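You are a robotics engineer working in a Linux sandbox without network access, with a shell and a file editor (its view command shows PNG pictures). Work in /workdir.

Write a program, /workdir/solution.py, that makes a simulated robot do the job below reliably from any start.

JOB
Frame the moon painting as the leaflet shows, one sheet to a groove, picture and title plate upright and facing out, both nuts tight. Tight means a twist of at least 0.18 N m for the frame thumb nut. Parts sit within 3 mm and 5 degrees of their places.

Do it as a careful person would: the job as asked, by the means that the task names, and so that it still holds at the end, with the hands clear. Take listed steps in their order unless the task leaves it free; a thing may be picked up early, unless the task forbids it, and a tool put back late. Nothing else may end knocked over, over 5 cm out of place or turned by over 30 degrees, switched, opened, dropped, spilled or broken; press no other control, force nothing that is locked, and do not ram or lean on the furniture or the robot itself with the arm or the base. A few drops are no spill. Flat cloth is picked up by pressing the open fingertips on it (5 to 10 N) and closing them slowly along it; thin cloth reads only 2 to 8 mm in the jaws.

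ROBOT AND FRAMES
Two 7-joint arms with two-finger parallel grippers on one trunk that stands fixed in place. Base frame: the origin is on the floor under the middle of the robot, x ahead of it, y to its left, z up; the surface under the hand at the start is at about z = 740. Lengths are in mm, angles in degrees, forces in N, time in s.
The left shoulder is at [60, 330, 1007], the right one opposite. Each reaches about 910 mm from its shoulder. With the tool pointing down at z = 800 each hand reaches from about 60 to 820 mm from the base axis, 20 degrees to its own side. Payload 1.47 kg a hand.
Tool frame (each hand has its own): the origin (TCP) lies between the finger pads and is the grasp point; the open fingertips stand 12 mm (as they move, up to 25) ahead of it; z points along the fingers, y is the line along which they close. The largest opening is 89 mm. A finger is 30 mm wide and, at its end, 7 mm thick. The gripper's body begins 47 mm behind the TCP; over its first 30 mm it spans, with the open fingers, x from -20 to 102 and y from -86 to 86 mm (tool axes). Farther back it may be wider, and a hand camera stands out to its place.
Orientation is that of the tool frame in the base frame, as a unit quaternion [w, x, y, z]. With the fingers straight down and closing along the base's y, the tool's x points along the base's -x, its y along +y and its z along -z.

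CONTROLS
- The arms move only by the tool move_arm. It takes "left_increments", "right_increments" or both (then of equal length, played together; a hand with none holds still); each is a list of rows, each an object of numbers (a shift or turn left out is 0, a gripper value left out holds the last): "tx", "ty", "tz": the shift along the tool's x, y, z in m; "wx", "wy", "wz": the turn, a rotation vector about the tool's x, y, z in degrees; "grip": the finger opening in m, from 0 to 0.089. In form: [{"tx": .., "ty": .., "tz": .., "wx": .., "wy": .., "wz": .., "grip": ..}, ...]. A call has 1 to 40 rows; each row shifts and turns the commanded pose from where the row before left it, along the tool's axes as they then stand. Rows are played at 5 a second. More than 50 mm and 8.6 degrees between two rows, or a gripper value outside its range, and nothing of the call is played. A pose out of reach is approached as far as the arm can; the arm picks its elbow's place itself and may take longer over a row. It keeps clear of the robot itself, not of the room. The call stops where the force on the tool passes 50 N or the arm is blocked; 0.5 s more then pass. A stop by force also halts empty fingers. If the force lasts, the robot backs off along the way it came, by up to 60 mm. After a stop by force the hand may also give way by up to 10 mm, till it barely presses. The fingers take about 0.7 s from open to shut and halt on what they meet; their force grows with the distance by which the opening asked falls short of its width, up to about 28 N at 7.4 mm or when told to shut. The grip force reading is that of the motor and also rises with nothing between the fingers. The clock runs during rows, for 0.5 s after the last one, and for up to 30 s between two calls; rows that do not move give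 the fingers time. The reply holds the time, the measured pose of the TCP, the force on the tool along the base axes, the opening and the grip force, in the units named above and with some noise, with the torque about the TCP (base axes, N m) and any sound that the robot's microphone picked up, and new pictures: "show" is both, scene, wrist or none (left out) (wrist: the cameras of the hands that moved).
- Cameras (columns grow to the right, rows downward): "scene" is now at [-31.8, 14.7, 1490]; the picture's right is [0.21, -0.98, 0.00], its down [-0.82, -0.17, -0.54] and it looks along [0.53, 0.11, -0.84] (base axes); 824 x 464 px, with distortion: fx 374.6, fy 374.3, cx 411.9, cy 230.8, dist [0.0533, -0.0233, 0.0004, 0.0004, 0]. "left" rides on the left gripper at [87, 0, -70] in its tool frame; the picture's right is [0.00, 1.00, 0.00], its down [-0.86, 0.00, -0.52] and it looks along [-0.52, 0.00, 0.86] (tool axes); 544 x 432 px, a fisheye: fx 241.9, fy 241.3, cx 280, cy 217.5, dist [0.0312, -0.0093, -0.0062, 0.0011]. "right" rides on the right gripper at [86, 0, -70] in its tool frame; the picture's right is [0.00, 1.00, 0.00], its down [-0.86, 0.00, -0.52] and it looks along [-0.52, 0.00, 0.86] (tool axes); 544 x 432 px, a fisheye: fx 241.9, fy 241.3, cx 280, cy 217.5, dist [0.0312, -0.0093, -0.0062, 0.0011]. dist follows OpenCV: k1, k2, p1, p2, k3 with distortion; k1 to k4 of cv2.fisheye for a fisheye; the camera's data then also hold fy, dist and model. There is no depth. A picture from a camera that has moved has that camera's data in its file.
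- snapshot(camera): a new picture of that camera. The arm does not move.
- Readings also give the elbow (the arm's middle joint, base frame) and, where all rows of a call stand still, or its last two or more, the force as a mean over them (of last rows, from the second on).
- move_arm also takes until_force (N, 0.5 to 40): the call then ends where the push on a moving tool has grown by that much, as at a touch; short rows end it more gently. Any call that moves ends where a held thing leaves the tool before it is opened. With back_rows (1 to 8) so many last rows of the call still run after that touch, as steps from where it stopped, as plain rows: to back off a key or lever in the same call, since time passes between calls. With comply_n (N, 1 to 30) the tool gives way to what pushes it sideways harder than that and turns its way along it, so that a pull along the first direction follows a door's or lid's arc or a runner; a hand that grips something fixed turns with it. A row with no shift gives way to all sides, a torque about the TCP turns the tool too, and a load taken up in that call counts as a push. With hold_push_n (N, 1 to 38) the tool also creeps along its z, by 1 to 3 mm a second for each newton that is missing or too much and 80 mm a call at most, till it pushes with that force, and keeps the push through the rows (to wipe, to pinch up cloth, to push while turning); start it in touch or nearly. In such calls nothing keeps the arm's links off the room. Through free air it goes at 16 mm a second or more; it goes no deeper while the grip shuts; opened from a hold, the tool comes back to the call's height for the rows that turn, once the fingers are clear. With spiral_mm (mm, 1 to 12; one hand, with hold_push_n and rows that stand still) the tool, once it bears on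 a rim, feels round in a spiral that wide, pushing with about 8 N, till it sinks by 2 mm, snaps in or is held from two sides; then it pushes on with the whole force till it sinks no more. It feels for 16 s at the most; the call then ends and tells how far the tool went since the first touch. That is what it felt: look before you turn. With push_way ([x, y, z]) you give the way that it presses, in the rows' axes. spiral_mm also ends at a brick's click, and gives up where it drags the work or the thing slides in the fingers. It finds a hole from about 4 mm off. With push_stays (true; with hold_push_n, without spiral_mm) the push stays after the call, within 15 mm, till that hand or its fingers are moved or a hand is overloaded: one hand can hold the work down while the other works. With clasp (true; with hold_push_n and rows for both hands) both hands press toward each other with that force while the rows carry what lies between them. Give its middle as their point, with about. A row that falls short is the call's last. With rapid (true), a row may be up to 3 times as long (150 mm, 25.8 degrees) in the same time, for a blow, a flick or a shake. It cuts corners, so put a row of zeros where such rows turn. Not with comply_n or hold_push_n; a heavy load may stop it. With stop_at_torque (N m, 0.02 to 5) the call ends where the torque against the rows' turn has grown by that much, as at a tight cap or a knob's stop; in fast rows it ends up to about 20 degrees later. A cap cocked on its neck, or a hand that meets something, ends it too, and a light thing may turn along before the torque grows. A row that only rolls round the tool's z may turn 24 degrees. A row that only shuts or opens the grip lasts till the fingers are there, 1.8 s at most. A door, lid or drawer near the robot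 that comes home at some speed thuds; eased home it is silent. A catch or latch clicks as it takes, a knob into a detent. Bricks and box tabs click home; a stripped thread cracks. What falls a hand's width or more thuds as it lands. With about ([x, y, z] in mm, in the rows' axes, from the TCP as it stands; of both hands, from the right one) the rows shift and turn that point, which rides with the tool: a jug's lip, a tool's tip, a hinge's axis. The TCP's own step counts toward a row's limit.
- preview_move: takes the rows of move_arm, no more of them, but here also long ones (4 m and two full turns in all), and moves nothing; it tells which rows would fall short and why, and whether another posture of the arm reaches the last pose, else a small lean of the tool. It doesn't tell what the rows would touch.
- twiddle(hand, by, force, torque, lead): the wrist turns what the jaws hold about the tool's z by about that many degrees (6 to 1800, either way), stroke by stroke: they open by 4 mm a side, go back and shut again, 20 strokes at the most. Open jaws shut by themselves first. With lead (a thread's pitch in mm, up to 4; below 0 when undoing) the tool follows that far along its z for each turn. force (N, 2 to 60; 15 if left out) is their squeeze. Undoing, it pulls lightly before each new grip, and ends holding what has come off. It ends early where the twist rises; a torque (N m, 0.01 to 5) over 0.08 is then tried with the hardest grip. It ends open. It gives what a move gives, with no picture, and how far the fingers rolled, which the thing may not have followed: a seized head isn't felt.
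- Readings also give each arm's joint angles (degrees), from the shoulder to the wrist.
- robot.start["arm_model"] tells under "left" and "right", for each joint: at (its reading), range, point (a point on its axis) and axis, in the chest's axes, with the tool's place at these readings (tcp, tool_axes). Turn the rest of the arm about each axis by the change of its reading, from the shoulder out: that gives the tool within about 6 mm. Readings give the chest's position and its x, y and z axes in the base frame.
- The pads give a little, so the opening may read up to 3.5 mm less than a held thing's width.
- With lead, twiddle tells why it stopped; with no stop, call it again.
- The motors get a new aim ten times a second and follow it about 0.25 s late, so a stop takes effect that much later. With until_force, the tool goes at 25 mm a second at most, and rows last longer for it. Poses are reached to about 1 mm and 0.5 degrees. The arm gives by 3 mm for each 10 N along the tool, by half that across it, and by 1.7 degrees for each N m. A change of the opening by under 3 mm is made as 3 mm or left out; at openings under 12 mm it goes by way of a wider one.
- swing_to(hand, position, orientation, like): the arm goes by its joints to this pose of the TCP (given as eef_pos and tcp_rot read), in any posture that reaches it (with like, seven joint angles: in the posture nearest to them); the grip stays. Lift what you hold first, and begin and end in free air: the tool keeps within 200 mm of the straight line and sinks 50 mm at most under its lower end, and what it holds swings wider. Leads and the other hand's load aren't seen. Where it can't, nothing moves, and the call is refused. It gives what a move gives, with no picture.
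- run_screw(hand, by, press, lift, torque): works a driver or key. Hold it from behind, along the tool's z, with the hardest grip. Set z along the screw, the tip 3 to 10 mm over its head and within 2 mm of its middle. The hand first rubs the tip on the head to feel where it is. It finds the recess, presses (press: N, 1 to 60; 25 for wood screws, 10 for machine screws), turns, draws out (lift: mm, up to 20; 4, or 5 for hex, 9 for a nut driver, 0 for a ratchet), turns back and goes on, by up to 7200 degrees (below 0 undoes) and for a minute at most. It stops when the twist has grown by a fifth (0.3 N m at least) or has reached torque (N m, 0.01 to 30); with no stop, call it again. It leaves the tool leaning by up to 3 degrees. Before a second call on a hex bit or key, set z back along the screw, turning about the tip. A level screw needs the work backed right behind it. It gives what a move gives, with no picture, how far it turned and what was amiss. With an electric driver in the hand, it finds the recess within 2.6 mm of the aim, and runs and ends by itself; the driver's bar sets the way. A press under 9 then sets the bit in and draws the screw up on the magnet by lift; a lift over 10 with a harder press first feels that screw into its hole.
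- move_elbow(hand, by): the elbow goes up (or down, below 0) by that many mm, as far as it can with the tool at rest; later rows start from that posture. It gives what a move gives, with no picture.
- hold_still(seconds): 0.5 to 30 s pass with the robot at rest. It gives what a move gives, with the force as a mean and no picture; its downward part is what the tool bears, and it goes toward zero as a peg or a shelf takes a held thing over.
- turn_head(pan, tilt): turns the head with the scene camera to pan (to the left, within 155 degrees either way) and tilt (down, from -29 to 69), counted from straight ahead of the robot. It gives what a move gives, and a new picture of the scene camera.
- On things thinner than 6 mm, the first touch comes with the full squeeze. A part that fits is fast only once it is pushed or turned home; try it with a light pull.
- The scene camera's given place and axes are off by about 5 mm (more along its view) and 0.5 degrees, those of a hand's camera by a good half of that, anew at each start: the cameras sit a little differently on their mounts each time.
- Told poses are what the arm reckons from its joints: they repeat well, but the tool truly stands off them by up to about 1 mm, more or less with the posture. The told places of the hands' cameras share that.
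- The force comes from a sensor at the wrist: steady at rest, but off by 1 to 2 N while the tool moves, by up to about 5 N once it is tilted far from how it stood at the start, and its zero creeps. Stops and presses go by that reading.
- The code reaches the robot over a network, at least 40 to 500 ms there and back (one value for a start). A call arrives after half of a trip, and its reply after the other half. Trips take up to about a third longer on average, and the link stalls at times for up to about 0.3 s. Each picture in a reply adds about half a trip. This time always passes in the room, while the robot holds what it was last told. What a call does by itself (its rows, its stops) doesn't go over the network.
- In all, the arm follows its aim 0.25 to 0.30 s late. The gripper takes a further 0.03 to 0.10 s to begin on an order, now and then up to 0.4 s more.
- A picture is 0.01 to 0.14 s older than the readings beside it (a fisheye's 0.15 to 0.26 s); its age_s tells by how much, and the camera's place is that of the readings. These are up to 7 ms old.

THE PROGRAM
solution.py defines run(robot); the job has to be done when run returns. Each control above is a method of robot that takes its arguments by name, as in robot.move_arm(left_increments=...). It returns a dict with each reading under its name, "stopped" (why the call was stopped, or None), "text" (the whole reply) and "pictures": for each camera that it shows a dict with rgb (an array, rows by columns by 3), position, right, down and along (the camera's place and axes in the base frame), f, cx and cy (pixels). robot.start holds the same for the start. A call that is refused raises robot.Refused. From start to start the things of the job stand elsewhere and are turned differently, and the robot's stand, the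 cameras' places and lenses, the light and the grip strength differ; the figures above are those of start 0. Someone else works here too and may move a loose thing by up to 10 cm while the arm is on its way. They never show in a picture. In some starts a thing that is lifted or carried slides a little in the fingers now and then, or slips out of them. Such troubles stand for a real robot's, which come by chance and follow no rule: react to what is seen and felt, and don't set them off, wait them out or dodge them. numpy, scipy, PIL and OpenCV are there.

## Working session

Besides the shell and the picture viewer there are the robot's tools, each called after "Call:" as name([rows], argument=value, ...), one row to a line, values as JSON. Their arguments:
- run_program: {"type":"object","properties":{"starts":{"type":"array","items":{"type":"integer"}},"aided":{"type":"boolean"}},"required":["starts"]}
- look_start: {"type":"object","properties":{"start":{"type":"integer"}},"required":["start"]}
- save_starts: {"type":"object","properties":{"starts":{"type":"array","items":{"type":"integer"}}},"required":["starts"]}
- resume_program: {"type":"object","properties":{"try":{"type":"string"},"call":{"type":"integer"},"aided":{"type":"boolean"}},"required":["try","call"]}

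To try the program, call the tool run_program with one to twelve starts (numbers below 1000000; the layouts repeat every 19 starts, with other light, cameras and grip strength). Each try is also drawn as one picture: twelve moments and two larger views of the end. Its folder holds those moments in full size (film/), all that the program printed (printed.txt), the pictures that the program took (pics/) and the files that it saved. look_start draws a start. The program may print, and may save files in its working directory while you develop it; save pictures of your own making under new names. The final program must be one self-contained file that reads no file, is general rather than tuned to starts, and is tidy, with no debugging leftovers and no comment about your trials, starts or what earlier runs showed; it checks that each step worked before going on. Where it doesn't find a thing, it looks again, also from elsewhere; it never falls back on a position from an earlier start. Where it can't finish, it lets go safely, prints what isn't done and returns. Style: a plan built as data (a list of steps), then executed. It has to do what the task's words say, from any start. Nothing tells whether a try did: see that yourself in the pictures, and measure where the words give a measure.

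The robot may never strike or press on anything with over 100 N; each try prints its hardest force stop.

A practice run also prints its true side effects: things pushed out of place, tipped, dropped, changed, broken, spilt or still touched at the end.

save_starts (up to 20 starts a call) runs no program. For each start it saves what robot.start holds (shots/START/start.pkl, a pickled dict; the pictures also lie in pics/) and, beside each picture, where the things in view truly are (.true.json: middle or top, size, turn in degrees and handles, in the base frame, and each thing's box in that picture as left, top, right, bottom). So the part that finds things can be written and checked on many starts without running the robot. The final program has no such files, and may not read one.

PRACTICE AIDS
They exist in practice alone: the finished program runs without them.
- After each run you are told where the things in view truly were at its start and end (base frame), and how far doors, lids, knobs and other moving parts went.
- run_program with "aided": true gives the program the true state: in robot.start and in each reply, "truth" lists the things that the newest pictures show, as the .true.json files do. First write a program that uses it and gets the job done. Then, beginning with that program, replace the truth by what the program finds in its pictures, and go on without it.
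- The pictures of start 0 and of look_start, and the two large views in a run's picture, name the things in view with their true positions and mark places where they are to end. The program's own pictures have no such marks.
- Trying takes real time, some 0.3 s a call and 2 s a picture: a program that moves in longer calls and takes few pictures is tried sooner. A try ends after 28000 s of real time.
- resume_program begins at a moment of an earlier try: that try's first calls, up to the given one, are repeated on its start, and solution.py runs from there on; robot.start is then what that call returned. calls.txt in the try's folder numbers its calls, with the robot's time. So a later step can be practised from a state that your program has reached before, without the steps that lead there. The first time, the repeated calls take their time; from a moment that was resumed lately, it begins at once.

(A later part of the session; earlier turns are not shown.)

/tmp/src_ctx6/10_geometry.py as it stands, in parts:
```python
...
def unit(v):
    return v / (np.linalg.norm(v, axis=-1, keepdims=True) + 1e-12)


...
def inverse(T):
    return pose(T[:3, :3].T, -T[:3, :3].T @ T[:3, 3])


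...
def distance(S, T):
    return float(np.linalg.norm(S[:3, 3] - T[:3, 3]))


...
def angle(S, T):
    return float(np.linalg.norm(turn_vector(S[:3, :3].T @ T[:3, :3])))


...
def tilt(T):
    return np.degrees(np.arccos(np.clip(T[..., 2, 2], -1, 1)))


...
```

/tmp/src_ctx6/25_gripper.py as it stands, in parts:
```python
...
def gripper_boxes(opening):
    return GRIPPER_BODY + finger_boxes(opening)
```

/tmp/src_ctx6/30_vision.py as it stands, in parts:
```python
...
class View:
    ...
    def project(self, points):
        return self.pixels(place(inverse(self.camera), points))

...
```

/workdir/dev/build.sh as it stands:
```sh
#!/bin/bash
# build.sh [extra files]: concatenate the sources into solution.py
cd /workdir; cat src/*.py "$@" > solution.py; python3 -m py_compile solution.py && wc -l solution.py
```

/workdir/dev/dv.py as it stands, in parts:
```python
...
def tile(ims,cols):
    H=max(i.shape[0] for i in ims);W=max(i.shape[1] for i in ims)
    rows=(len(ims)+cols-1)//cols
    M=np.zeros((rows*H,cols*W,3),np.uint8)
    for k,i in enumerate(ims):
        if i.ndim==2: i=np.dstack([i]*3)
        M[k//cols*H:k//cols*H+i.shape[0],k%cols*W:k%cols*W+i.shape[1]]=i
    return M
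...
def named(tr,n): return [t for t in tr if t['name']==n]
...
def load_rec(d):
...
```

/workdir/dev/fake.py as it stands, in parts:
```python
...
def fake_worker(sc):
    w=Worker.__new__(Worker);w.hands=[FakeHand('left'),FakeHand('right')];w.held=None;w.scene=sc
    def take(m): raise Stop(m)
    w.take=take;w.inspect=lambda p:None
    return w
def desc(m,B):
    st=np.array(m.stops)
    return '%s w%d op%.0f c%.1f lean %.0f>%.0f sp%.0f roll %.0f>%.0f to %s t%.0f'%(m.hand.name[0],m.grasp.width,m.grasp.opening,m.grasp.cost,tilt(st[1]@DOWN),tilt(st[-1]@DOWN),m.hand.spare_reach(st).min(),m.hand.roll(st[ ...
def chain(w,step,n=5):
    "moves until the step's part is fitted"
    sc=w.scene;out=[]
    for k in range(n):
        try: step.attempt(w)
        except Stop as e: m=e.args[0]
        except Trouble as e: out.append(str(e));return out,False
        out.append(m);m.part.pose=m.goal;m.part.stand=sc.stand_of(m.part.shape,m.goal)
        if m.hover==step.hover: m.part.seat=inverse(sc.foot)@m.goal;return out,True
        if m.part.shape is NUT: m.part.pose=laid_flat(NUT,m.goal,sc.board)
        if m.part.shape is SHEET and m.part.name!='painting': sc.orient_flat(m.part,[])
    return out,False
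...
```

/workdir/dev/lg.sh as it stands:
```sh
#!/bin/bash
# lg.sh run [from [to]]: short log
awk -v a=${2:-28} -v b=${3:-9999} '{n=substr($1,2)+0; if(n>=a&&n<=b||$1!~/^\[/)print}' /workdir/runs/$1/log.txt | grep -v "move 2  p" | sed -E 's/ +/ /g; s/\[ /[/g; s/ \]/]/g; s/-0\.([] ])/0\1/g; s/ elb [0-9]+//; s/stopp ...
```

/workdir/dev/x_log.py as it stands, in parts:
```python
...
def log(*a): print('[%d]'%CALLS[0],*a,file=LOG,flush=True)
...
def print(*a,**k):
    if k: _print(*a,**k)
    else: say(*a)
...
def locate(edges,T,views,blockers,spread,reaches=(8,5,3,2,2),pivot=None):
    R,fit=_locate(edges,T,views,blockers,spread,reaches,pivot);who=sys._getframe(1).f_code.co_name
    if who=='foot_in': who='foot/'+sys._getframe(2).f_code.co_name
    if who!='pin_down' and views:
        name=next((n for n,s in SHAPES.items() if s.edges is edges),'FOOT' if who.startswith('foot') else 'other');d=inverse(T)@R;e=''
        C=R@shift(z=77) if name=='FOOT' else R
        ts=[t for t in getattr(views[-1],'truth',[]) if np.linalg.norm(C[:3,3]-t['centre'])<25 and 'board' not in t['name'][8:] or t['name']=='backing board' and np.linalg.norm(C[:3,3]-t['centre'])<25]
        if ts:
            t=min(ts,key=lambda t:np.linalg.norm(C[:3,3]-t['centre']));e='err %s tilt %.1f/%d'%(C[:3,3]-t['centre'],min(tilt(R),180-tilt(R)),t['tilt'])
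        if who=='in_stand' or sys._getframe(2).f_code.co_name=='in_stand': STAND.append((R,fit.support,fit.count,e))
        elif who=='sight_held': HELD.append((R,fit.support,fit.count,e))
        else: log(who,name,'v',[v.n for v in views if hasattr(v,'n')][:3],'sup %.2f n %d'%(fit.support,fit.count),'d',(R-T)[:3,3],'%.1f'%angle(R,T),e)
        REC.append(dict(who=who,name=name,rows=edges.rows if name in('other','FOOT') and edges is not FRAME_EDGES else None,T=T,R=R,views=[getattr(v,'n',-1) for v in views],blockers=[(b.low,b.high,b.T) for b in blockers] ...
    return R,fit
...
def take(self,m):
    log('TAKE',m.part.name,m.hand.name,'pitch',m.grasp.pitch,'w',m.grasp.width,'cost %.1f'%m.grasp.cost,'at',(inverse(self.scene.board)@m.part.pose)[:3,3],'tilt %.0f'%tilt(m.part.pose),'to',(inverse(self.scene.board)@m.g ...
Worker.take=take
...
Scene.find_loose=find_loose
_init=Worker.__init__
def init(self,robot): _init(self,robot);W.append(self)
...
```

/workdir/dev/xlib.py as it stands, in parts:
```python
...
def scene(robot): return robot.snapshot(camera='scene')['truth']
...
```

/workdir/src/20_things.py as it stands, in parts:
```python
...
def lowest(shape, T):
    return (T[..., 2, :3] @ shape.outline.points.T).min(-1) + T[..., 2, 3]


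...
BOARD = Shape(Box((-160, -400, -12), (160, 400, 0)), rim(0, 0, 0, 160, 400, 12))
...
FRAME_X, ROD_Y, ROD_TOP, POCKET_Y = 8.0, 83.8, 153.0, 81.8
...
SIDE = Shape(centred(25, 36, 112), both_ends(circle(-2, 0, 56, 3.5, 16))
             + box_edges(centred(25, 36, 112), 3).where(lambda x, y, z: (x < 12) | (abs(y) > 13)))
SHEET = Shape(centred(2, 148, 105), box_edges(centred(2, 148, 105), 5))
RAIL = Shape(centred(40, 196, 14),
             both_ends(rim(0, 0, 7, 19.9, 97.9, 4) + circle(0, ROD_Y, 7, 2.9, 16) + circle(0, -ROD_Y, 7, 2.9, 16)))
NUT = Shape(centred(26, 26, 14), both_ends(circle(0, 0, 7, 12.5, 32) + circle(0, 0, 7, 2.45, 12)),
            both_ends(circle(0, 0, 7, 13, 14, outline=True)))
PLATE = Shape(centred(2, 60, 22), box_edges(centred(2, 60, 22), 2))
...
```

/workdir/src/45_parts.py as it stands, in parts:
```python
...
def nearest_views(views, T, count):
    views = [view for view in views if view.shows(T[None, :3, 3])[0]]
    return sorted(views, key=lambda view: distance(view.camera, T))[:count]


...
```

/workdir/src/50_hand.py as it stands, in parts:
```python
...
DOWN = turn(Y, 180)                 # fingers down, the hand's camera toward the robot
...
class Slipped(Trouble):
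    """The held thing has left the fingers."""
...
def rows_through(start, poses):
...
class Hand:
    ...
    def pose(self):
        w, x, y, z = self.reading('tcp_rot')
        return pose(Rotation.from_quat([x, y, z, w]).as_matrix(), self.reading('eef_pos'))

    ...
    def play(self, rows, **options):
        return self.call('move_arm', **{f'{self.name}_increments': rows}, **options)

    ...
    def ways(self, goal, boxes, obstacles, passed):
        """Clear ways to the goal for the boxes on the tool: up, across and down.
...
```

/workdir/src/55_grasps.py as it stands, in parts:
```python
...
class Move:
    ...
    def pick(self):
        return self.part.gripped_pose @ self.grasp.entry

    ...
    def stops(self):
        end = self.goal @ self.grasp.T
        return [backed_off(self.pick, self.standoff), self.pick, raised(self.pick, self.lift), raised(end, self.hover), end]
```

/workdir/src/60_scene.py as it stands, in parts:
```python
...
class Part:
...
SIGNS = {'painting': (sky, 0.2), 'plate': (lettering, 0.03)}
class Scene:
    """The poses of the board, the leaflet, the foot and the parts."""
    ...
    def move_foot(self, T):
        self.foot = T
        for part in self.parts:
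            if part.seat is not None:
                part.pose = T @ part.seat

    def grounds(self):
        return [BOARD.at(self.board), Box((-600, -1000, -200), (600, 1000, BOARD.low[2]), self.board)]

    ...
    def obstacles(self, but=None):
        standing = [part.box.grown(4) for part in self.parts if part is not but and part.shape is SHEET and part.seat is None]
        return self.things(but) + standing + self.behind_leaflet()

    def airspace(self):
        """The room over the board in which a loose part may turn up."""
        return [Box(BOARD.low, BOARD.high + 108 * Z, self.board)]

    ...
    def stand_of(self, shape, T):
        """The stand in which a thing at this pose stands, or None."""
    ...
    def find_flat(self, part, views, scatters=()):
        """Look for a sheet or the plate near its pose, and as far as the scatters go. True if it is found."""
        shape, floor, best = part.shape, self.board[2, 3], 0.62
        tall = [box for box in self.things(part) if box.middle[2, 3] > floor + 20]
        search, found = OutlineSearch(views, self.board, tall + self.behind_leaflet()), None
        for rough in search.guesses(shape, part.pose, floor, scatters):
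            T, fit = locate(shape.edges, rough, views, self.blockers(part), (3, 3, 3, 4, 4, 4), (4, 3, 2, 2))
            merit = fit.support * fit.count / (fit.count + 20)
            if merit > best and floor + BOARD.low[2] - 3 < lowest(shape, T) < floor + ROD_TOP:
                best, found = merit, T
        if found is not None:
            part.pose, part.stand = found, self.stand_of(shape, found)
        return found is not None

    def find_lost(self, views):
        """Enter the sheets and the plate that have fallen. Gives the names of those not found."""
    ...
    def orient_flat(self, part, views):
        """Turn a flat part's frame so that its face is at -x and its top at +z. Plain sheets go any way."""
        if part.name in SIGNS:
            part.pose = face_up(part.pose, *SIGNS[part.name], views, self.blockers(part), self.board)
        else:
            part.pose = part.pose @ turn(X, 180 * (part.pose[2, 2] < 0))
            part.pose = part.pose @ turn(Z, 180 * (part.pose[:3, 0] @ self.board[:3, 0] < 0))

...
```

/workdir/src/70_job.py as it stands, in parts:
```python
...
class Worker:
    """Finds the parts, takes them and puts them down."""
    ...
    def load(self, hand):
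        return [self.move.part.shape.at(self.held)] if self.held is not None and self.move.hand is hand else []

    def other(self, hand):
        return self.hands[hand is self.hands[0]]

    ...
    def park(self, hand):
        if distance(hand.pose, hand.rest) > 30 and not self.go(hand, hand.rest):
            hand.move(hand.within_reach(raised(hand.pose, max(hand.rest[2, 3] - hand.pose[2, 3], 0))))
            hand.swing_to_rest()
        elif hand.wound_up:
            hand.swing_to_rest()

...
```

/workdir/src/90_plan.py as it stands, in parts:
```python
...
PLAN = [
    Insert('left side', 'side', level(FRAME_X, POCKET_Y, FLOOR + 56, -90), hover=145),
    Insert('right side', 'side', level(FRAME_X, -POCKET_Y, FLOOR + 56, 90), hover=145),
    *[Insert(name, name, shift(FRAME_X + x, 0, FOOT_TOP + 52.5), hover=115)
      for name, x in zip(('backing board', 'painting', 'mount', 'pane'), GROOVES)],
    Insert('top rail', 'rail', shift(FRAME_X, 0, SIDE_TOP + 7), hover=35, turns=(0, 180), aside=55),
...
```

```bash
cd /workdir/dev && python3 - <<'E'
s=open('fake.py').read()
s=s.replace("out.append(m);m.part.pose","out.append(desc(m,sc.board));m.part.pose");open('fake.py','w').write(s)
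E
cat > t_flats.py <<'E'
from fake import *
GT={};[GT.update(pickle.load(open(f,'rb'))) for f in glob.glob('/workdir/dev/gt_*.pkl')]
SH=dict(side=SIDE,rail=RAIL,nut=NUT,plate=PLATE)
for s in map(int,sys.argv[1:]):
    R=load_rec('/workdir/runs/031_start%d'%s);B=R['board'];aft=[r for r in R['rec'] if r['who']=='after'][0];V=R['V'][aft['views'][0]:]
    for r in R['rec']:
        if r['who']!='drop': continue
        sc=Scene(B);sc.move_foot(R['foot']);sc.leaflet=R['leaflet'];t0=time.time()
        for n,T in aft['parts']:
            if n=='side' or r['name']=='plate' and n!='plate': continue
            p=Part(n,SH.get(n,SHEET),T);p.stand=sc.stand_of(p.shape,T);sc.parts.append(p)
        hide=[Part(n,SH.get(n,SHEET),T) for (q,n),T in GT.items() if q==s and n!=r['name']]+[Part(n,SIDE,T) for n,T in aft['parts'] if n=='side']
        sc.parts+=hide
        p=Part(r['name'],SH.get(r['name'],SHEET),r['T']);sc.lost=[p];miss=sc.find_lost(V);G=GT[s,r['name']]
        sc.orient_flat(p,nearest_views(V,p.pose,6));p.sure=True
        sc.parts=[q for q in sc.parts if q not in hide]
        print(s,p.name[:5],'MISSING' if miss else 'err %.1f'%distance(p.pose,G),'stand' if p.stand else '','face up %.1f'%-p.pose[2,0],'%.0fs'%(time.time()-t0),flush=True)
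        if miss: continue
        w=fake_worker(sc);t0=time.time();ms,ok=chain(w,next(q for q in PLAN if q.title.endswith(p.name)))
        print('     ',ok,' | '.join(ms[:len(ms)-ok]),'%.0fs'%(time.time()-t0))
E
(python3 t_flats.py 0 3 9 19 > /tmp/a.txt 2>&1 &  python3 t_flats.py 23 25 27 > /tmp/b.txt 2>&1; wait); cat /tmp/a.txt /tmp/b.txt | cut -c1-260
```

```text
0 backi err 0.2  face up -1.0 7s
      True l w2 op35 c8.8 lean 20>0 sp303 roll -94>-97 to [60, 290, 56] t0 0s
0 paint err 0.6  face up 1.0 8s
      True r w2 op23 c4.6 lean 50>0 sp330 roll 7>-67 to [-40, -290, 78] t90 | r w2 op20 c0.9 lean 45>45 sp214 roll -59>-81 to [-40, -290, 56] t0 2s
0 plate err 0.4  face up 1.0 7s
      True r w60 op74 c1.4 lean 4>5 sp348 roll 35>103 to [-40, -340, 16] t90 | r w60 op74 c0.0 lean 45>45 sp402 roll 102>47 to [-115, -190, 15] t0 1s
3 backi err 0.1  face up -1.0 7s
      True l w2 op23 c5.0 lean 40>0 sp236 roll -101>-107 to [60, 290, 56] t0 0s
3 paint err 5.0  face up 0.1 7s
      True r w2 op20 c1.2 lean 45>45 sp111 roll -80>-61 to [-40, -290, 78] t90 | r w2 op20 c0.9 lean 45>45 sp98 roll -48>-64 to [-40, -290, 56] t0 2s
3 plate err 0.9  face up 1.0 8s
      True l w60 op74 c0.0 lean 35>55 sp175 roll 47>51 to [-115, -190, 15] t0 1s
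9 backi err 1.8 stand face up -0.1 7s
      True  0s
9 paint err 0.5  face up -1.0 8s
      True r w2 op23 c5.0 lean 59>0 sp266 roll -42>-59 to [-40, -290, 56] t0 1s
19 backi err 0.5  face up -0.8 8s
      True l w2 op19 c3.9 lean 26>0 sp305 roll -77>-88 to [60, 290, 56] t0 0s
19 paint err 0.4  face up -1.0 7s
      True r w2 op27 c7.5 lean 48>0 sp341 roll -43>-59 to [-40, -290, 56] t0 1s
23 backi err 0.2  face up -1.0 8s
      True l w2 op28 c10.3 lean 40>0 sp56 roll 81>-99 to [60, 290, 56] t180 1s
23 paint err 0.6  face up -1.0 8s
      True r w2 op27 c7.5 lean 47>0 sp301 roll -42>-58 to [-40, -290, 56] t0 1s
25 backi err 0.0  face up -1.0 7s
      True l w2 op35 c8.8 lean 20>0 sp204 roll -103>-104 to [60, 290, 56] t0 0s
25 paint err 0.3  face up -1.0 7s
      True r w2 op27 c7.5 lean 48>0 sp230 roll -44>-57 to [-40, -290, 56] t0 1s
27 backi err 259.3  face up 1.0 8s
      True l w2 op23 c4.6 lean 41>0 sp193 roll 74>67 to [-40, 290, 56] t0 0s
27 paint err 0.5  face up 1.0 7s
      True l w2 op23 c5.5 lean 40>0 sp136 roll -25>-102 to [-40, 290, 56] t0 0s
27 mount err 0.5  face up 1.0 8s
      True l w2 op23 c4.6 lean 41>0 sp193 roll 74>67 to [-40, 290, 56] t0 0s
27 pane err 0.1  face up -1.0 8s
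      True r w2 op23 c4.6 lean 40>0 sp344 roll -63>-55 to [-40, -290, 56] t0 0s
27 plate err 0.6  face up 1.0 8s
      True r w60 op74 c0.0 lean 34>55 sp249 roll 54>57 to [-115, -190, 15] t0 1s
```

```bash
cd /workdir && python3 - <<'E'
p='/workdir/src/60_scene.py';s=open(p).read()
s=s.replace('''            if merit > best and floor + BOARD.low[2] - 3 < lowest(shape, T) < floor + ROD_TOP:
''','''            known = any(distance(T, other.pose) < 5 for other in self.parts if other is not part)
            if merit > best and not known and floor + BOARD.low[2] - 3 < lowest(shape, T) < floor + ROD_TOP:
''')
open(p,'w').write(s)
p='/workdir/dev/x_log.py';s=open(p).read()
s=s.replace("if who=='foot_in':","if who=='track_foot':")
s=s.replace("if who!='pin_down' and views:","if who not in('pin_down','find_flat') and views:")
s=s.replace("'pitch',m.grasp.pitch,","'lean %.0f>%.0f'%(tilt(m.pick@DOWN),tilt(m.stops[-1]@DOWN)),'slant %.0f op %.0f'%(angle(m.grasp.T,m.grasp.entry),m.grasp.opening),'feels'*m.grasp.feels,")
s=s.replace("(inverse(self.scene.board)@m.goal)[:3,3],'cpu","(inverse(self.scene.board)@m.goal)[:3,3],'t%.0f'%tilt(m.goal),'cpu")
s=s.replace("_init=Worker.__init__",'''TN={'backing board':'backing board','painting':'moon painting','mount':'window mount','pane':'acrylic pane','plate':'title plate'}
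_ff=Scene.find_flat
def find_flat(self,part,views,scatters=()):
    T0=part.pose;r=_ff(self,part,views,scatters);t=[t for v in views for t in v.truth if t['name']==TN[part.name]]
    log('FLAT',part.name,r,'v',[v.n for v in views],'at',(inverse(self.board)@part.pose)[:3,3],'normal %.0f'%np.degrees(np.arccos(abs(part.pose[2,0]))),'stand'*bool(part.stand),t and 'err %s tilt %.0f/%d'%(part.pose[:3,3]-t[0]['centre'],tilt(part.pose),t[0]['tilt']))
    REC.append(dict(who='flat',name=part.name,T=T0,R=part.pose,views=[v.n for v in views],found=r));return r
Scene.find_flat=find_flat
_of=Scene.orient_flat
def orient_flat(self,part,views):
    _of(self,part,views);t=[t for v in views for t in v.truth if t['name']==TN[part.name]]
    if part.name in SIGNS: log('ORIENT',part.name,[round(float(SIGNS[part.name][0](v,part.pose,self.board)),2) for v in views if unit(part.pose[:3,3]-v.eye)@part.pose[:3,0]>0.3],'tilt %.0f/%s'%(tilt(part.pose),t and t[0]['tilt']),'facing %.1f'%(part.pose[:3,0]@self.board[:3,0]))
Scene.orient_flat=orient_flat
_ch=Worker.choose
def choose(self,parts,*a,**k):
    m=_ch(self,parts,*a,**k)
    if m is None and parts:
        log('NO MOVE',parts[0].name,len(a[1]));REC.append(dict(who='nomove',name=parts[0].name,views=[],foot=self.scene.foot,parts=[(p.name,p.pose,p.seat,p is parts[0]) for p in self.scene.parts]))
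    return m
Worker.choose=choose
_init=Worker.__init__''')
open(p,'w').write(s)
E
cat > dev/x_slip.py <<'E'

# dev: make parts fall on their first way to the frame
SLIPS=None
_carry=Worker.carry
def carry(w,goal):
    global SLIPS,RNG
    if SLIPS is None:
        RNG=np.random.default_rng(int(w.robot.start['pictures']['left']['rgb'].sum()))
        SLIPS=pick_slips(RNG);log('SLIPS',SLIPS)
    m,sc=w.move,w.scene;h=m.hand
    if m.part.name in SLIPS and sys._getframe(1).f_code.co_name=='attempt':
        k=SLIPS.pop(m.part.name);w.park(w.other(h))
        legs=next(h.ways(goal@inverse(w.held),gripper_boxes(h.opening)+w.load(h),sc.obstacles(m.part)+sc.grounds(),sc.airspace()))
        poses=[T for leg in legs for T in leg];n=len(legs[0])
        k=int(k*n) if k<1 else n+int((k-1)*len(legs[1]))
        rows=rows_through(h.aim,poses[:k+1]);rows[-1]['grip']=min(h.opening+28,89)/1000
        try: h.play(rows+[{}])
        except Slipped: pass
        h.least_opening=-np.inf;log('DROP',m.part.name,k,n,(inverse(sc.board)@h.pose@w.held)[:3,3])
        raise Slipped('INJECTED')
    return _carry(w,goal)
Worker.carry=carry
def pick_slips(rng):
    return {n:round(float(rng.uniform(0.2,1.6)),2) for n in ('painting','plate',str(rng.choice(['backing board','mount','pane'])))}
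E
dev/build.sh dev/x_log.py dev/x_slip.py
```

```text
2174 solution.py
```

Call:
run_program(starts=[38,43], aided=true)

```text
start 38: the program ran to its end; ended at 2706 s after 1535 calls; force stops 0; side effects: none; picture: runs/032_start38/film.png
truly, at the start (base frame, mm): frame foot middle [422.0, 89.0, 829.0], turned -89.0 degrees; grooved frame side middle [595.0, 52.0, 791.0], turned 90.0 degrees; grooved frame side middle [597.0, -87.0, 789.0], turned 1.0 degrees; backing board middle [445.0, 379.0, 808.0], turned -89.0 degrees; moon painting middle [353.0, -202.0, 808.0], turned -89.0 degrees; window mount middle [345.0, 378.0, 808.0], turned -89.0 degrees; acrylic pane middle [458.0, -201.0, 808.0], turned -89.0 degrees; frame top rail middle [283.0, 79.0, 759.0], turned 92.0 degrees; title plate middle [279.0, -103.0, 767.0], turned -89.0 degrees; frame thumb nut middle [318.0, 220.0, 759.0], turned 105.0 degrees; frame thumb nut middle [487.0, -101.0, 759.0], turned 19.0 degrees; picture frame board middle [392.0, 88.0, 757.0], turned -89.0 degrees; picture frame leaflet middle [710.0, 122.0, 873.0], turned -93.0 degrees
truly, at the end (base frame, mm): frame foot middle [423.0, 90.0, 829.0], turned -92.0 degrees; grooved frame side middle [434.0, 171.0, 824.0], turned -93.0 degrees; grooved frame side middle [428.0, 8.0, 824.0], turned 89.0 degrees; moon painting middle [434.0, 90.0, 826.0], turned -92.0 degrees; window mount middle [427.0, 90.0, 826.0], turned -92.0 degrees; acrylic pane middle [420.0, 91.0, 826.0], turned -92.0 degrees; frame top rail middle [431.0, 89.0, 887.0], turned 88.0 degrees; title plate middle [271.0, -56.0, 768.0], turned -88.0 degrees; frame thumb nut middle [434.0, 173.0, 901.0], turned -57.0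 degrees; picture frame board middle [392.0, 88.0, 757.0], turned -89.0 degrees
backing board: INJECTED; looking again.
painting: INJECTED; looking again.
left nut: the nut is not where it was; looking again.
title plate: INJECTED; looking again.
title plate: the plate is not where it was; looking again.
title plate: the plate is not where it was; looking again.
title plate: the plate is not where it was; looking again.
title plate: the plate is not where it was; looking again.
title plate: the plate is not where it was; looking again.
title plate: the plate is not where it was; looking again.
title plate: the plate is not where it was; looking again.
title plate: the left hand did not get to its pose; looking again.
title plate: the left hand did not get to its pose; looking again.
title plate: the left hand did not get to its pose; looking again.
title plate: the left hand did not get to its pose; looking again.
title plate: the left hand did not get to its pose; looking again.
Stopped: the step "title plate" keeps failing. Not done: title plate.
While clearing the hands: the left hand did not get to its pose.

start 43: the program ran to its end; ended at 4749 s after 2134 calls; force stops 0; side effects: none; picture: runs/032_start43/film.png
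truly, at the start (base frame, mm): frame foot middle [456.0, 88.0, 829.0], turned -90.0 degrees; grooved frame side middle [299.0, 312.0, 808.0], turned 98.0 degrees; grooved frame side middle [576.0, 124.0, 808.0], turned 85.0 degrees; backing board middle [485.0, 378.0, 808.0], turned -90.0 degrees; moon painting middle [380.0, -201.0, 808.0], turned -90.0 degrees; window mount middle [385.0, 379.0, 808.0], turned -90.0 degrees; acrylic pane middle [486.0, -202.0, 808.0], turned -90.0 degrees; frame top rail middle [341.0, 89.0, 759.0], turned -90.0 degrees; title plate middle [309.0, -101.0, 767.0], turned -90.0 degrees; frame thumb nut middle [364.0, 235.0, 759.0], turned -34.0 degrees; frame thumb nut middle [258.0, 76.0, 753.0], turned -34.0 degrees; picture frame board middle [426.0, 88.0, 757.0], turned -90.0 degrees
truly, at the end (base frame, mm): frame foot middle [454.0, 86.0, 829.0], turned -90.0 degrees; grooved frame side middle [463.0, 168.0, 824.0], turned -90.0 degrees; grooved frame side middle [462.0, 5.0, 824.0], turned 89.0 degrees; moon painting middle [465.0, 86.0, 826.0], turned -90.0 degrees; window mount middle [459.0, 86.0, 826.0], turned -90.0 degrees; acrylic pane middle [452.0, 86.0, 826.0], turned -90.0 degrees; frame top rail middle [463.0, 87.0, 887.0], turned -91.0 degrees; title plate middle [328.0, -7.0, 763.0], turned -90.0 degrees; frame thumb nut middle [463.0, 170.0, 901.0], turned -146.0 degrees; frame thumb nut middle [462.0, 3.0, 901.0], turned 119.0 degrees
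painting: INJECTED; looking again.
mount: INJECTED; looking again.
mount: there is no way to the mount; looking again.
mount: the mount is not where it was; looking again.
right nut: the nut is not where it was; looking again.
right nut: the nut is not where it was; looking again.
right nut: the nut is not where it was; looking again.
right nut: the nut is not where it was; looking again.
right nut: the nut is not where it was; looking again.
right nut: the nut is not where it was; looking again.
right nut: the nut is not where it was; looking again.
title plate: INJECTED; looking again.
title plate: no plate is to be seen; looking again.
title plate: no plate is to be seen; looking again.
title plate: the plate cannot be taken where it is; looking again.
title plate: the plate is not where it was; looking again.
title plate: the plate is not where it was; looking again.
title plate: the plate is not where it was; looking again.
title plate: the plate cannot be taken where it is; looking again.
title plate: the plate cannot be taken where it is; looking again.
title plate: the plate is not where it was; looking again.
Stopped: the step "title plate" keeps failing. Not done: title plate.
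```

```bash
cd /workdir; for s in 38 43; do echo == $s; grep "SAY\|TAKE\|FLAT\|ORIENT\|DROP\|NO MOVE\|END" runs/032_start$s/log.txt | sed -E 's/ +/ /g; s/\[ /[/g; s/; looking again.//' | grep -v "TAKE side\|TAKE rail" | cut -c1-150 | head -62; done
```

```text
== 38
[72] NO MOVE side 1
[121] TAKE backing board left lean 10>10 slant 0 op 28 w 2 cost 0.0 at [57. 290.9 56.3] tilt 4 to [47.1 0.7 74.1] t0 cpu 26
[132] DROP backing board 9 9 [58.7 259.2 249.1]
[132] SAY backing board: INJECTED
[159] FLAT backing board True v [39, 37, 38, 40, 48, 42] at [116.4 244.2 9.8] normal 10 err [0.6 0.1 0.5] tilt 100/100
[169] FLAT backing board True v [49, 50, 51] at [115.8 244.6 9.9] normal 10 err [-0. 0.5 0.5] tilt 100/100
[169] TAKE backing board left lean 20>0 slant 60 op 35 w 2 cost 9.2 at [115.8 244.6 9.9] tilt 80 to [60. 290. 56.5] t0 cpu 38
[197] FLAT backing board True v [54, 55, 56, 57] at [58.9 291.7 56.8] normal 90 stand err [-0.4 -0.1 0.5] tilt 0/180
[197] TAKE backing board left lean 0>0 slant 0 op 28 w 2 cost 0.0 at [58.9 291.7 56.8] tilt 0 to [46.9 0.5 73.8] t0 cpu 40
[215] TAKE painting left lean 0>0 slant 0 op 28 w 2 cost 0.0 at [-43.6 -290.2 56.7] tilt 4 to [45.1 2.4 74. ] t0 cpu 40
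[225] DROP painting 3 9 [-39.4 -289.3 159.5]
[225] SAY painting: INJECTED
[252] FLAT painting True v [73, 71, 74, 72, 68, 76] at [-44.8 -295.3 57.9] normal 84 stand err [-1.1 -0. 1.6] tilt 174/5
[266] FLAT painting True v [77, 78, 79, 80] at [-44.4 -295.3 57.2] normal 84 stand err [-0.7 -0.1 0.9] tilt 174/5
[266] ORIENT painting [0.55] tilt 6/5 facing 1.0
[266] TAKE painting right lean 0>0 slant 0 op 28 w 2 cost 0.0 at [-44.4 -295.3 57.2] tilt 6 to [44.5 2.1 73.9] t0 cpu 52
[282] TAKE mount right lean 30>30 slant 0 op 28 w 2 cost 0.0 at [-42.3 291.1 56.5] tilt 2 to [37.7 2.5 74.1] t0 cpu 53
[329] TAKE pane right lean 0>0 slant 0 op 28 w 2 cost 0.0 at [62.2 -289.9 57. ] tilt 3 to [30.9 1.8 74. ] t0 cpu 53
[370] TAKE nut left lean 0>0 slant 0 op 46 w 26 cost 0.0 at [-72.2 133.4 6.9] tilt 0 to [43.2 85.5 155.2] t0 cpu 57
[377] SAY left nut: the nut is not where it was
[405] NO MOVE nut 24
[405] TAKE nut left lean 0>0 slant 0 op 46 w 26 cost 0.0 at [-14.2 168.1 6.9] tilt 0 to [-130. 170. 7.] t0 cpu 67
[434] TAKE nut left lean 0>0 slant 0 op 46 w 26 cost 0.0 at [-130. 170. 7.] tilt 0 to [43. 85.6 155.2] t0 cpu 71
[460] TAKE nut right lean 0>0 slant 0 op 46 w 26 cost 0.0 at [94.2 -190.1 6.9] tilt 0 to [39.5 -80.2 155.2] t0 cpu 72
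[509] FLAT plate True v [138, 139, 140, 141] at [-114.5 -189. 16. ] normal 88 stand err [0.1 -0.5 0.6] tilt 2/0
[509] ORIENT plate [0.22] tilt 2/0 facing 1.0
[509] TAKE plate right lean 30>30 slant 0 op 80 w 60 cost 0.0 at [-114.5 -189. 16. ] tilt 2 to [-1.1 2.5 26.8] t0 cpu 74
[518] DROP plate 7 6 [-117.3 -133.8 144.6]
[518] SAY title plate: INJECTED
[545] FLAT plate True v [152, 150, 153, 154, 147, 155] at [-221.9 -297.4 -6.8] normal 20 err [-98.2 -156. -23.1] tilt 71/11
[557] FLAT plate False v [156, 157, 158] at [-221.9 -297.4 -6.8] normal 20 err [-98.2 -156. -23.1] tilt 71/11
[557] SAY title plate: the plate is not where it was
[583] FLAT plate True v [165, 167, 168, 169, 162, 166] at [-223.3 -329.7 -8.7] normal 19 err [-99.3 -188.3 -25. ] tilt 71/11
[591] FLAT plate False v [171, 172] at [-223.3 -329.7 -8.7] normal 19 err [-99.3 -188.3 -25. ] tilt 71/11
[591] SAY title plate: the plate is not where it was
[617] FLAT plate True v [179, 181, 182, 180, 183, 176] at [-224.5 -328.9 -10.5] normal 16 err [-100.5 -187.5 -26.8] tilt 74/11
[625] FLAT plate False v [185, 186] at [-224.5 -328.9 -10.5] normal 16 err [-100.5 -187.5 -26.8] tilt 74/11
[625] SAY title plate: the plate is not where it was
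[651] FLAT plate True v [193, 195, 196, 194, 197, 190] at [-223.6 -327.9 -9.3] normal 18 err [-99.6 -186.5 -25.6] tilt 73/11
[656] FLAT plate False v [199] at [-223.6 -327.9 -9.3] normal 18 err [-99.6 -186.5 -25.6] tilt 73/11
[656] SAY title plate: the plate is not where it was
[681] FLAT plate True v [206, 208, 209, 207, 210, 203] at [-224.2 -312.8 -10. ] normal 17 err [-100.4 -171.4 -26.3] tilt 73/11
[686] FLAT plate False v [212] at [-224.2 -312.8 -10. ] normal 17 err [-100.4 -171.4 -26.3] tilt 73/11
[686] SAY title plate: the plate is not where it was
[711] FLAT plate True v [219, 221, 222, 223, 216, 220] at [-223.9 -327.8 -9.6] normal 17 err [-99.9 -186.4 -26. ] tilt 73/11
[720] FLAT plate False v [225, 226] at [-223.9 -327.8 -9.6] normal 17 err [-99.9 -186.4 -26. ] tilt 73/11
[720] SAY title plate: the plate is not where it was
[746] FLAT plate True v [233, 235, 236, 234, 237, 230] at [-220.9 -325.2 -4.3] normal 22 err [-97. -183.8 -20.7] tilt 69/11
[754] FLAT plate False v [239, 240] at [-220.9 -325.2 -4.3] normal 22 err [-97. -183.8 -20.7] tilt 69/11
[754] SAY title plate: the plate is not where it was
[755] SAY title plate: the left hand did not get to its pose
[756] SAY title plate: the left hand did not get to its pose
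[757] SAY title plate: the left hand did not get to its pose
[758] SAY title plate: the left hand did not get to its pose
[759] SAY title plate: the left hand did not get to its pose
[759] SAY Stopped: the step "title plate" keeps failing. Not done: title plate.
[760] SAY While clearing the hands: the left hand did not get to its pose.
[760] END real 2590 cpu 140 pics 241
== 43
[115] TAKE backing board left lean 0>0 slant 0 op 28 w 2 cost 0.0 at [57.3 289.8 56.4] tilt 3 to [47.8 0.4 74. ] t0 cpu 41
[131] TAKE painting left lean 0>0 slant 0 op 28 w 2 cost 0.0 at [-43.2 -290.6 57. ] tilt 4 to [41.2 0. 74. ] t0 cpu 41
[141] DROP painting 10 9 [-21.5 -226.1 249.4]
[141] SAY painting: INJECTED
[167] FLAT painting True v [58, 56, 59, 55, 57, 61] at [18.8 -237.2 31.1] normal 34 err [-1.4 -0.5 0.7] tilt 56/56
[182] FLAT painting True v [62, 63, 64, 65] at [19.4 -237.4 31.9] normal 34 err [-0.8 -0.6 1.5] tilt 56/56
[182] ORIENT painting [0.51, 0.51, 0.51, 0.47] tilt 56/56 facing 0.6
[182] TAKE painting left lean 16>0 slant 40 op 19 w 2 cost 7.0 at [19.4 -237.4 31.9] tilt 56 to [60. 290. 56.5] t0 cpu 56
[216] FLAT painting True v [68, 69, 70, 71] at [59.9 290.6 56.2] normal 89 stand err [-0.3 -0.1 -0.2] tilt 1/0
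[216] ORIENT painting [0.54] tilt 1/0 facing 1.0
[216] TAKE painting left lean 0>0 slant 0 op 28 w 2 cost 0.0 at [59.9 290.6 56.2] tilt 1 to [40.7 -0.4 73.9] t0 cpu 58
[232] TAKE mount left lean 0>0 slant 0 op 28 w 2 cost 0.0 at [-42.4 289.8 56.2] tilt 2 to [34.5 0. 74. ] t0 cpu 58
[242] DROP mount 12 9 [-6.4 161.2 249.5]
[242] SAY mount: INJECTED
[268] FLAT mount True v [80, 78, 81, 89, 87, 79] at [40.8 174.1 21.7] normal 3 err [-0.5 0.6 1.3] tilt 90/90
[307] FLAT mount True v [102, 103, 104, 105] at [41. 173.9 21.6] normal 3 err [-0.3 0.4 1.2] tilt 90/90
[307] TAKE mount left lean 50>0 slant 40 op 23 w 2 cost 5.0 at [41. 173.9 21.6] tilt 90 to [-40. 290. 56.5] t0 cpu 76
[307] SAY mount: there is no way to the mount
[333] TAKE mount left lean 40>0 slant 50 op 27 w 2 cost 7.0 at [41. 173.9 21.6] tilt 90 to [-40. 290. 56.5] t0 cpu 81
[368] FLAT mount True v [120, 121, 122, 123] at [-45.8 288.9 63.3] normal 86 err [-0. 0.3 -0.1] tilt 7/172
[368] TAKE mount left lean 7>0 slant 0 op 20 w 2 cost 0.0 at [-45.8 288.9 63.3] tilt 7 to [-40. 290. 56.5] t0 cpu 84
[411] FLAT mount False v [126, 127, 128, 129] at [-44.4 288.8 69. ] normal 90 err [61.4 -0.9 59.6] tilt 0/82
[411] SAY mount: the mount is not where it was
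[437] FLAT mount True v [132, 130, 133, 131, 139, 135] at [-106.2 288.9 11. ] normal 9 err [-0.4 -0.2 1.7] tilt 99/82
[452] FLAT mount True v [142, 143, 144, 145] at [-106.6 288.8 10.6] normal 8 err [-0.9 -0.3 1.2] tilt 98/82
[452] TAKE mount left lean 42>0 slant 40 op 23 w 2 cost 4.6 at [-106.6 288.8 10.6] tilt 82 to [-40. 290. 56.5] t0 cpu 101
[480] FLAT mount True v [148, 149, 150, 151] at [-38. 289.4 58.2] normal 85 err [-0.3 -0.3 1.8] tilt 5/5
[480] TAKE mount left lean 5>0 slant 0 op 20 w 2 cost 0.0 at [-38. 289.4 58.2] tilt 5 to [-40. 290. 56.5] t0 cpu 104
[509] FLAT mount True v [154, 155, 156, 157] at [-46.8 288.2 57.9] normal 85 stand err [-1. -0.4 1.5] tilt 5/5
[509] TAKE mount left lean 0>0 slant 0 op 28 w 2 cost 0.0 at [-46.8 288.2 57.9] tilt 5 to [33.2 -1.8 73.9] t0 cpu 106
[525] TAKE pane left lean 10>10 slant 0 op 28 w 2 cost 0.0 at [62.4 -291.4 56.9] tilt 3 to [27.1 -1.9 73.9] t0 cpu 106
[572] TAKE nut left lean 0>0 slant 0 op 46 w 26 cost 0.0 at [-64.6 145.6 7.1] tilt 0 to [37.2 82.1 155.2] t0 cpu 109
[599] NO MOVE nut 24
[599] NO MOVE nut 72
[599] TAKE nut left lean 40>15 slant 0 op 46 w 26 cost 0.7 at [-170.2 -14.9 -0.8] tilt 85 to [-130. 170. 12.6] t30 cpu 140
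[601] SAY right nut: the nut is not where it was
[643] NO MOVE nut 24
[643] NO MOVE nut 72
[643] TAKE nut left lean 45>15 slant 0 op 46 w 26 cost 1.4 at [-169.9 -15. -1.7] tilt 90 to [-130. 170. 12.6] t30 cpu 172
[646] SAY right nut: the nut is not where it was
[688] NO MOVE nut 24
[688] NO MOVE nut 72
[688] TAKE nut left lean 44>15 slant 0 op 46 w 26 cost 1.4 at [-169.7 -14.8 -1.9] tilt 89 to [-130. 170. 12.6] t30 cpu 204
[691] SAY right nut: the nut is not where it was
[759] SAY right nut: the nut is not where it was
[800] NO MOVE nut 24
[800] NO MOVE nut 72
[800] TAKE nut left lean 36>15 slant 0 op 46 w 26 cost 1.4 at [-170.5 -14.9 -2. ] tilt 81 to [-130. 170. 12.6] t30 cpu 244
[803] SAY right nut: the nut is not where it was
[845] NO MOVE nut 24
[845] NO MOVE nut 72
[845] TAKE nut left lean 40>15 slant 0 op 46 w 26 cost 1.4 at [-170.5 -15.3 -1.1] tilt 85 to [-130. 170. 12.6] t30 cpu 278
[848] SAY right nut: the nut is not where it was
[890] TAKE nut left lean 6>30 slant 0 op 46 w 26 cost 1.4 at [-174.3 -14.9 -0.1] tilt 24 to [36.4 -84.8 155.2] t0 cpu 283
[896] SAY right nut: the nut is not where it was
[939] TAKE nut right lean 56>30 slant 0 op 46 w 26 cost 1.4 at [-171. -15. 1.1] tilt 86 to [36.4 -84.9 155.2] t0 cpu 287
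[996] FLAT plate True v [321, 322, 323, 324] at [-115.4 -191.6 16.5] normal 87 stand err [-0.2 -0.6 1.1] tilt 3/0
[996] ORIENT plate [0.22] tilt 3/0 facing 1.0
[996] TAKE plate right lean 30>30 slant 0 op 80 w 60 cost 0.0 at [-115.4 -191.6 16.5] tilt 3 to [-3. -2. 27.2] t0 cpu 290
[1005] DROP plate 9 6 [-86.4 -82.2 144.7]
[1005] SAY title plate: INJECTED
[1032] FLAT plate False v [331, 335, 336, 337, 333, 332] at [-86.4 -82.2 144.7] normal 90 err [9.8 14.6 133.3] tilt 0/0
```

```bash
cd /workdir && W=140 dev/lg.sh 032_start43 333 411 | grep -v "stand \|FOUND\|foot/" | head -50; W=140 dev/lg.sh 032_start43 452 500 | grep -v "stand \|FOUND\|foot/"
```

```text
[333] TAKE mount left lean 40>0 slant 50 op 27 w 2 cost 7.0 at [41. 173.9 21.6] tilt 90 to [-40. 290. 56.5] t0 cpu 81
[337] sight SHEET v [118] sup 0.94 n 96 d [-0.5 -0.2 -0.2] 0.3 err [-0.8 0.3 1.] tilt 90.0/90
[339] t965 l move 8 until_=5 p [411.5 288.3 787.4] F [0.2 0. 0.4] T [0.01, 0.08, 0.0] op 27.7 
[344] held v 119 sup 0.69 n 58 x1 d [0 -0.2 0.] [0 0. 0] err [-0.1 -3.1 -6.3] tilt 0.4/176
[344] slot_in other v [119] sup 0.96 n 94 d [-2.5 -0.8 0.1] 0.0 
[346] t985 l move 20 until_=3 p [390.8 348.4 882.2] F [-0.3 0.3 0.3] T [-0.01, -0.03, 0.01] op 2.5 row 10: TOUCH 
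[348] t989 l move 20 until_=3 p [385.5 349.3 881.9] F [-0.1 0.3 1.] T [0.0, 0.04, -0.01] op 2.5 row 10: TOUCH 
[350] t993 l move 20 until_=3 p [386. 349.4 881.9] F [0. 0.3 0.5] T [-0.04, -0.01, 0.01] op 2.5 row 10: TOUCH 
[352] t997 l move 20 until_=3 p [384.7 349.1 881.7] F [0.1 0.1 -0.1] T [0.0, 0.0, 0.0] op 2.5 row 9: TOUCH 
[354] t1002 l move 20 until_=3 p [386.9 349.3 874.9] F [0.1 0.3 0.5] T [0.02, 0.01, -0.01] op 2.5 row 14: TOUCH 
[368] FLAT mount True v [120, 121, 122, 123] at [-45.8 288.9 63.3] normal 86 err [0 0.3 -0.1] tilt 7/172
[368] TAKE mount left lean 7>0 slant 0 op 20 w 2 cost 0.0 at [-45.8 288.9 63.3] tilt 7 to [-40. 290. 56.5] t0 cpu 84
[371] sight SHEET v [124] sup 0.49 n 97 d [-0.1 0.3 0.] 0.2 err [-0.1 0.5 -0.1] tilt 7.4/172
[373] t1051 l move 9 until_=5 p [377.1 371. 879.8] F [0.4 0.2 0.1] T [0.0, 0.06, 0.0] op 19.6 
[377] held v 125 sup 0.68 n 100 x1 d [0. -0.1 0] [0. 0. 0.] err [-0.7 -1.5 1.1] tilt 0.3/180
[377] slot_in other v [125] sup 0.81 n 90 d [-1.9 -0.8 0.1] 0.0 
[379] t1067 l move 20 until_=3 p [392.6 378.3 885.4] F [0.1 0.3 0.2] T [0.0, 0.03, 0.0] op 2.5 row 8: TOUCH 
[381] t1070 l move 20 until_=3 p [386.6 378.6 885.3] F [0.1 0.3 0.4] T [-0.03, 0.03, 0.0] op 2.5 row 7: TOUCH 
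[383] t1074 l move 20 until_=3 p [387.2 378.6 885.3] F [-0.1 -0.1 0.5] T [0.03, 0.02, 0.01] op 2.5 row 7: TOUCH 
[385] t1077 l move 20 until_=3 p [385.3 378.4 885.3] F [-0.1 -0.1 0.3] T [0.03, -0.01, 0.01] op 2.5 row 7: TOUCH 
[387] t1080 l move 20 until_=3 p [387.8 378.8 885.5] F [-0.2 0.2 0.4] T [0.1, 0.0, 0.02] op 2.5 row 7: TOUCH 
[389] t1084 l move 20 until_=3 p [384.3 377.8 885.4] F [-0.3 0.3 0.6] T [0.01, -0.03, 0.0] op 2.5 row 7: TOUCH 
[391] t1087 l move 20 until_=3 p [388.6 378.5 885.4] F [0.1 0.5 0.2] T [0.01, 0.03, 0.0] op 2.5 row 8: TOUCH 
[393] t1091 l move 20 until_=3 p [383.9 378.5 885.2] F [-0.1 -0.1 0.6] T [-0.02, 0.0, -0.01] op 2.5 row 7: TOUCH 
[395] t1094 l move 20 until_=3 p [389.3 378.5 885.2] F [0.1 0.1 0.4] T [0.03, 0.01, 0.0] op 2.5 row 8: TOUCH 
[397] t1098 l move 20 until_=3 p [383.3 378.4 885.2] F [0.2 0.1 0.5] T [0.01, 0.02, 0.0] op 2.5 row 8: TOUCH 
[411] FLAT mount False v [126, 127, 128, 129] at [-44.4 288.8 69.] normal 90 err [61.4 -0.9 59.6] tilt 0/82
[411] SAY mount: the mount is not where it was; looking again.
[452] FLAT mount True v [142, 143, 144, 145] at [-106.6 288.8 10.6] normal 8 err [-0.9 -0.3 1.2] tilt 98/82
[452] TAKE mount left lean 42>0 slant 40 op 23 w 2 cost 4.6 at [-106.6 288.8 10.6] tilt 82 to [-40. 290. 56.5] t0 cpu 101
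[455] sight SHEET v [146] sup 0.98 n 94 d [-0.7 -0.1 -0.3] 0.6 err [-1.6 -0.4 0.9] tilt 81.0/82
[457] t1279 l move 7 until_=5 p [374.6 378.1 784.7] F [0.6 0.2 0.3] T [-0.01, 0.05, 0.03] op 22.7 
[462] held v 147 sup 0.66 n 100 x1 d [0. -0.1 0] [0. 0. 0] err [-0.8 0.3 2.3] tilt 0.3/0
[462] slot_in other v [147] sup 0.99 n 90 d [-2.1 -0.8 0.1] 0.0 
[464] t1298 l move 20 until_=3 p [391.5 378.9 886.3] F [0.5 0.1 0.5] T [0.0, 0.09, 0.0] op 2.5 row 6: TOUCH 
[466] t1303 l move 20 until_=3 p [385.5 379.3 875.4] F [0.5 0.2 0.8] T [-0.01, 0.04, 0.01] op 2.5 row 13: TOUCH 
[480] FLAT mount True v [148, 149, 150, 151] at [-38. 289.4 58.2] normal 85 err [-0.3 -0.3 1.8] tilt 5/5
[480] TAKE mount left lean 5>0 slant 0 op 20 w 2 cost 0.0 at [-38. 289.4 58.2] tilt 5 to [-40. 290. 56.5] t0 cpu 104
[483] sight SHEET v [152] sup 0.99 n 93 d [-0.3 -0.3 0.] 0.8 err [-0.5 -0.7 1.8] tilt 6.0/5
[485] t1346 l move 7 until_=5 p [395.8 378.2 875.3] F [0.4 0.1 0.1] T [0.0, 0.07, 0.0] op 20.4 
[489] held v 153 sup 0.73 n 100 x1 d [0. -0.1 0] [-0.1 0. 0] err [0 0.2 2.] tilt 0.1/1
[489] slot_in other v [153] sup 0.96 n 94 d [-2.2 -1.1 0.1] 0.0 
[491] t1362 l move 20 until_=3 p [392.1 378.2 887.2] F [0.4 0.1 0.7] T [0.04, 0.05, -0.01] op 2.5 row 6: TOUCH 
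[493] t1366 l move 20 until_=3 p [385.7 378.9 886.1] F [0.3 0.2 0.9] T [-0.04, 0.05, 0.01] op 2.5 row 7: TOUCH 
[495] t1370 l move 20 until_=3 p [386.7 379.1 876.3] F [0.2 0.4 0.7] T [0.04, 0.06, 0.0] op 2.5 row 13: TOUCH 
```

```bash
cd /workdir/dev && cat > /tmp/v.py <<'E'
exec(open('/workdir/dev/dv.py').read())
ims=[]
for run,a in (('032_start38',144),('032_start43',327)):
    R=load_rec('/workdir/runs/'+run);V=R['V'][a:a+12];t=[t for v in V for t in named(v.truth,'title plate')][0];C=pose(None,t['centre'])
    print(run,(inverse(R['board'])@C)[:3,3],t['tilt'],t['yaw'])
    for v in nearest_views(V,C,5):
        u=v.project(C[:3,3]);im=cv2.getRectSubPix(v.rgb[:,:,::-1].copy(),(100,80),tuple(map(float,u)));ims.append(cv2.resize(im,None,fx=2.4,fy=2.4,interpolation=cv2.INTER_CUBIC))
R=load_rec('/workdir/runs/032_start43')
rs=[r for r in R['rec'] if r['who']=='nomove' and r['name']=='nut'];P=[p for p in rs[0]['parts'] if p[3]][0][1]
n=[v.n for v in R['V'] if v.why=='look_at' and np.linalg.norm(v.tool[:2,3]-P[:2,3])<80][:5];print(n,[t for t in R['V'][n[0]].truth if 'nut' in t['name']])
for k in n:
    v=R['V'][k];u=v.project(P[:3,3]);im=cv2.getRectSubPix(v.rgb[:,:,::-1].copy(),(100,80),tuple(map(float,u)));ims.append(cv2.resize(im,None,fx=2.4,fy=2.4,interpolation=cv2.INTER_CUBIC))
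cv2.imwrite('/tmp/m.png',tile(ims,5))
E
python3 /tmp/v.py; grep -n "^34[4-9] \|^35[0-4] \|^37[7-9] \|^38[0-9] " ../runs/032_start43/all.txt | grep touch | cut -c1-100; tail -8 ../runs/032_start38/all.txt | cut -c1-150
```

```text
346:346 l follow touch 20 [390.8, 348.4, 882.2] [0.25, 0.51, -90.65] [-3.0, -20.0, 0.0, 152.0, -1.0,
348:348 l follow touch 20 [385.5, 349.3, 881.9] [-0.13, 0.13, -90.65] [-3.0, -21.0, -0.0, 153.0, -0.
350:350 l follow touch 20 [386.0, 349.4, 881.9] [-0.13, 0.13, -90.81] [-3.0, -21.0, -0.0, 153.0, 0.0
352:352 l follow touch 20 [384.7, 349.1, 881.7] [-0.13, 0.13, -90.65] [-3.0, -21.0, 0.0, 153.0, 0.0,
354:354 l follow touch 20 [386.9, 349.3, 874.9] [-0.0, 0.13, -90.65] [-4.0, -20.0, 0.0, 153.0, 0.0, 
379:379 l follow touch 20 [392.6, 378.3, 885.4] [0.13, -0.13, -90.49] [-25.0, -20.0, 16.0, 151.0, 8.
381:381 l follow touch 20 [386.6, 378.6, 885.3] [-0.13, -0.0, -90.49] [-24.0, -21.0, 16.0, 152.0, 8.
383:383 l follow touch 20 [387.2, 378.6, 885.3] [-0.13, 0.13, -90.49] [-24.0, -21.0, 16.0, 152.0, 8.
385:385 l follow touch 20 [385.3, 378.4, 885.3] [-0.13, 0.13, -90.49] [-24.0, -22.0, 16.0, 152.0, 8.
387:387 l follow touch 20 [387.8, 378.8, 885.5] [-0.13, -0.51, -90.49] [-24.0, -21.0, 16.0, 152.0, 8
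389:389 l follow touch 20 [384.3, 377.8, 885.4] [-0.13, -0.51, -90.49] [-24.0, -22.0, 15.0, 152.0, 8
753 l stay grip 2 [173.6, -239.4, 813.2] [-0.23, 20.03, 1.5] [49.0, 39.0, 28.0, 94.0, 2.0, 56.0, -107.0]
754 l stay look 1 [173.6, -239.4, 813.1] [-0.23, 20.03, 1.5] [49.0, 39.0, 28.0, 94.0, 2.0, 56.0, -107.0]
755 l follow move 12 [173.7, -239.6, 857.7] [-0.23, 20.03, 1.5] [50.0, 35.0, 28.0, 93.0, 5.0, 61.0, -107.0]
756 l follow move 9 [173.5, -239.5, 857.5] [-0.23, 20.03, 1.5] [50.0, 35.0, 28.0, 93.0, 5.0, 61.0, -107.0]
757 l follow move 9 [173.6, -239.5, 857.5] [-0.23, 20.03, 1.5] [50.0, 35.0, 28.0, 93.0, 5.0, 61.0, -107.0]
758 l follow move 9 [173.6, -239.5, 857.5] [-0.23, 20.03, 1.5] [50.0, 35.0, 28.0, 93.0, 5.0, 61.0, -107.0]
759 l follow move 9 [173.6, -239.5, 857.5] [-0.23, 20.03, 1.5] [50.0, 35.0, 28.0, 93.0, 5.0, 61.0, -107.0]
760 l follow move 6 [173.6, -239.5, 857.5] [-0.23, 20.03, 1.5] [50.0, 35.0, 28.0, 93.0, 5.0, 61.0, -107.0]bash:  7901 Killed                     python3 /tmp/v.py
```

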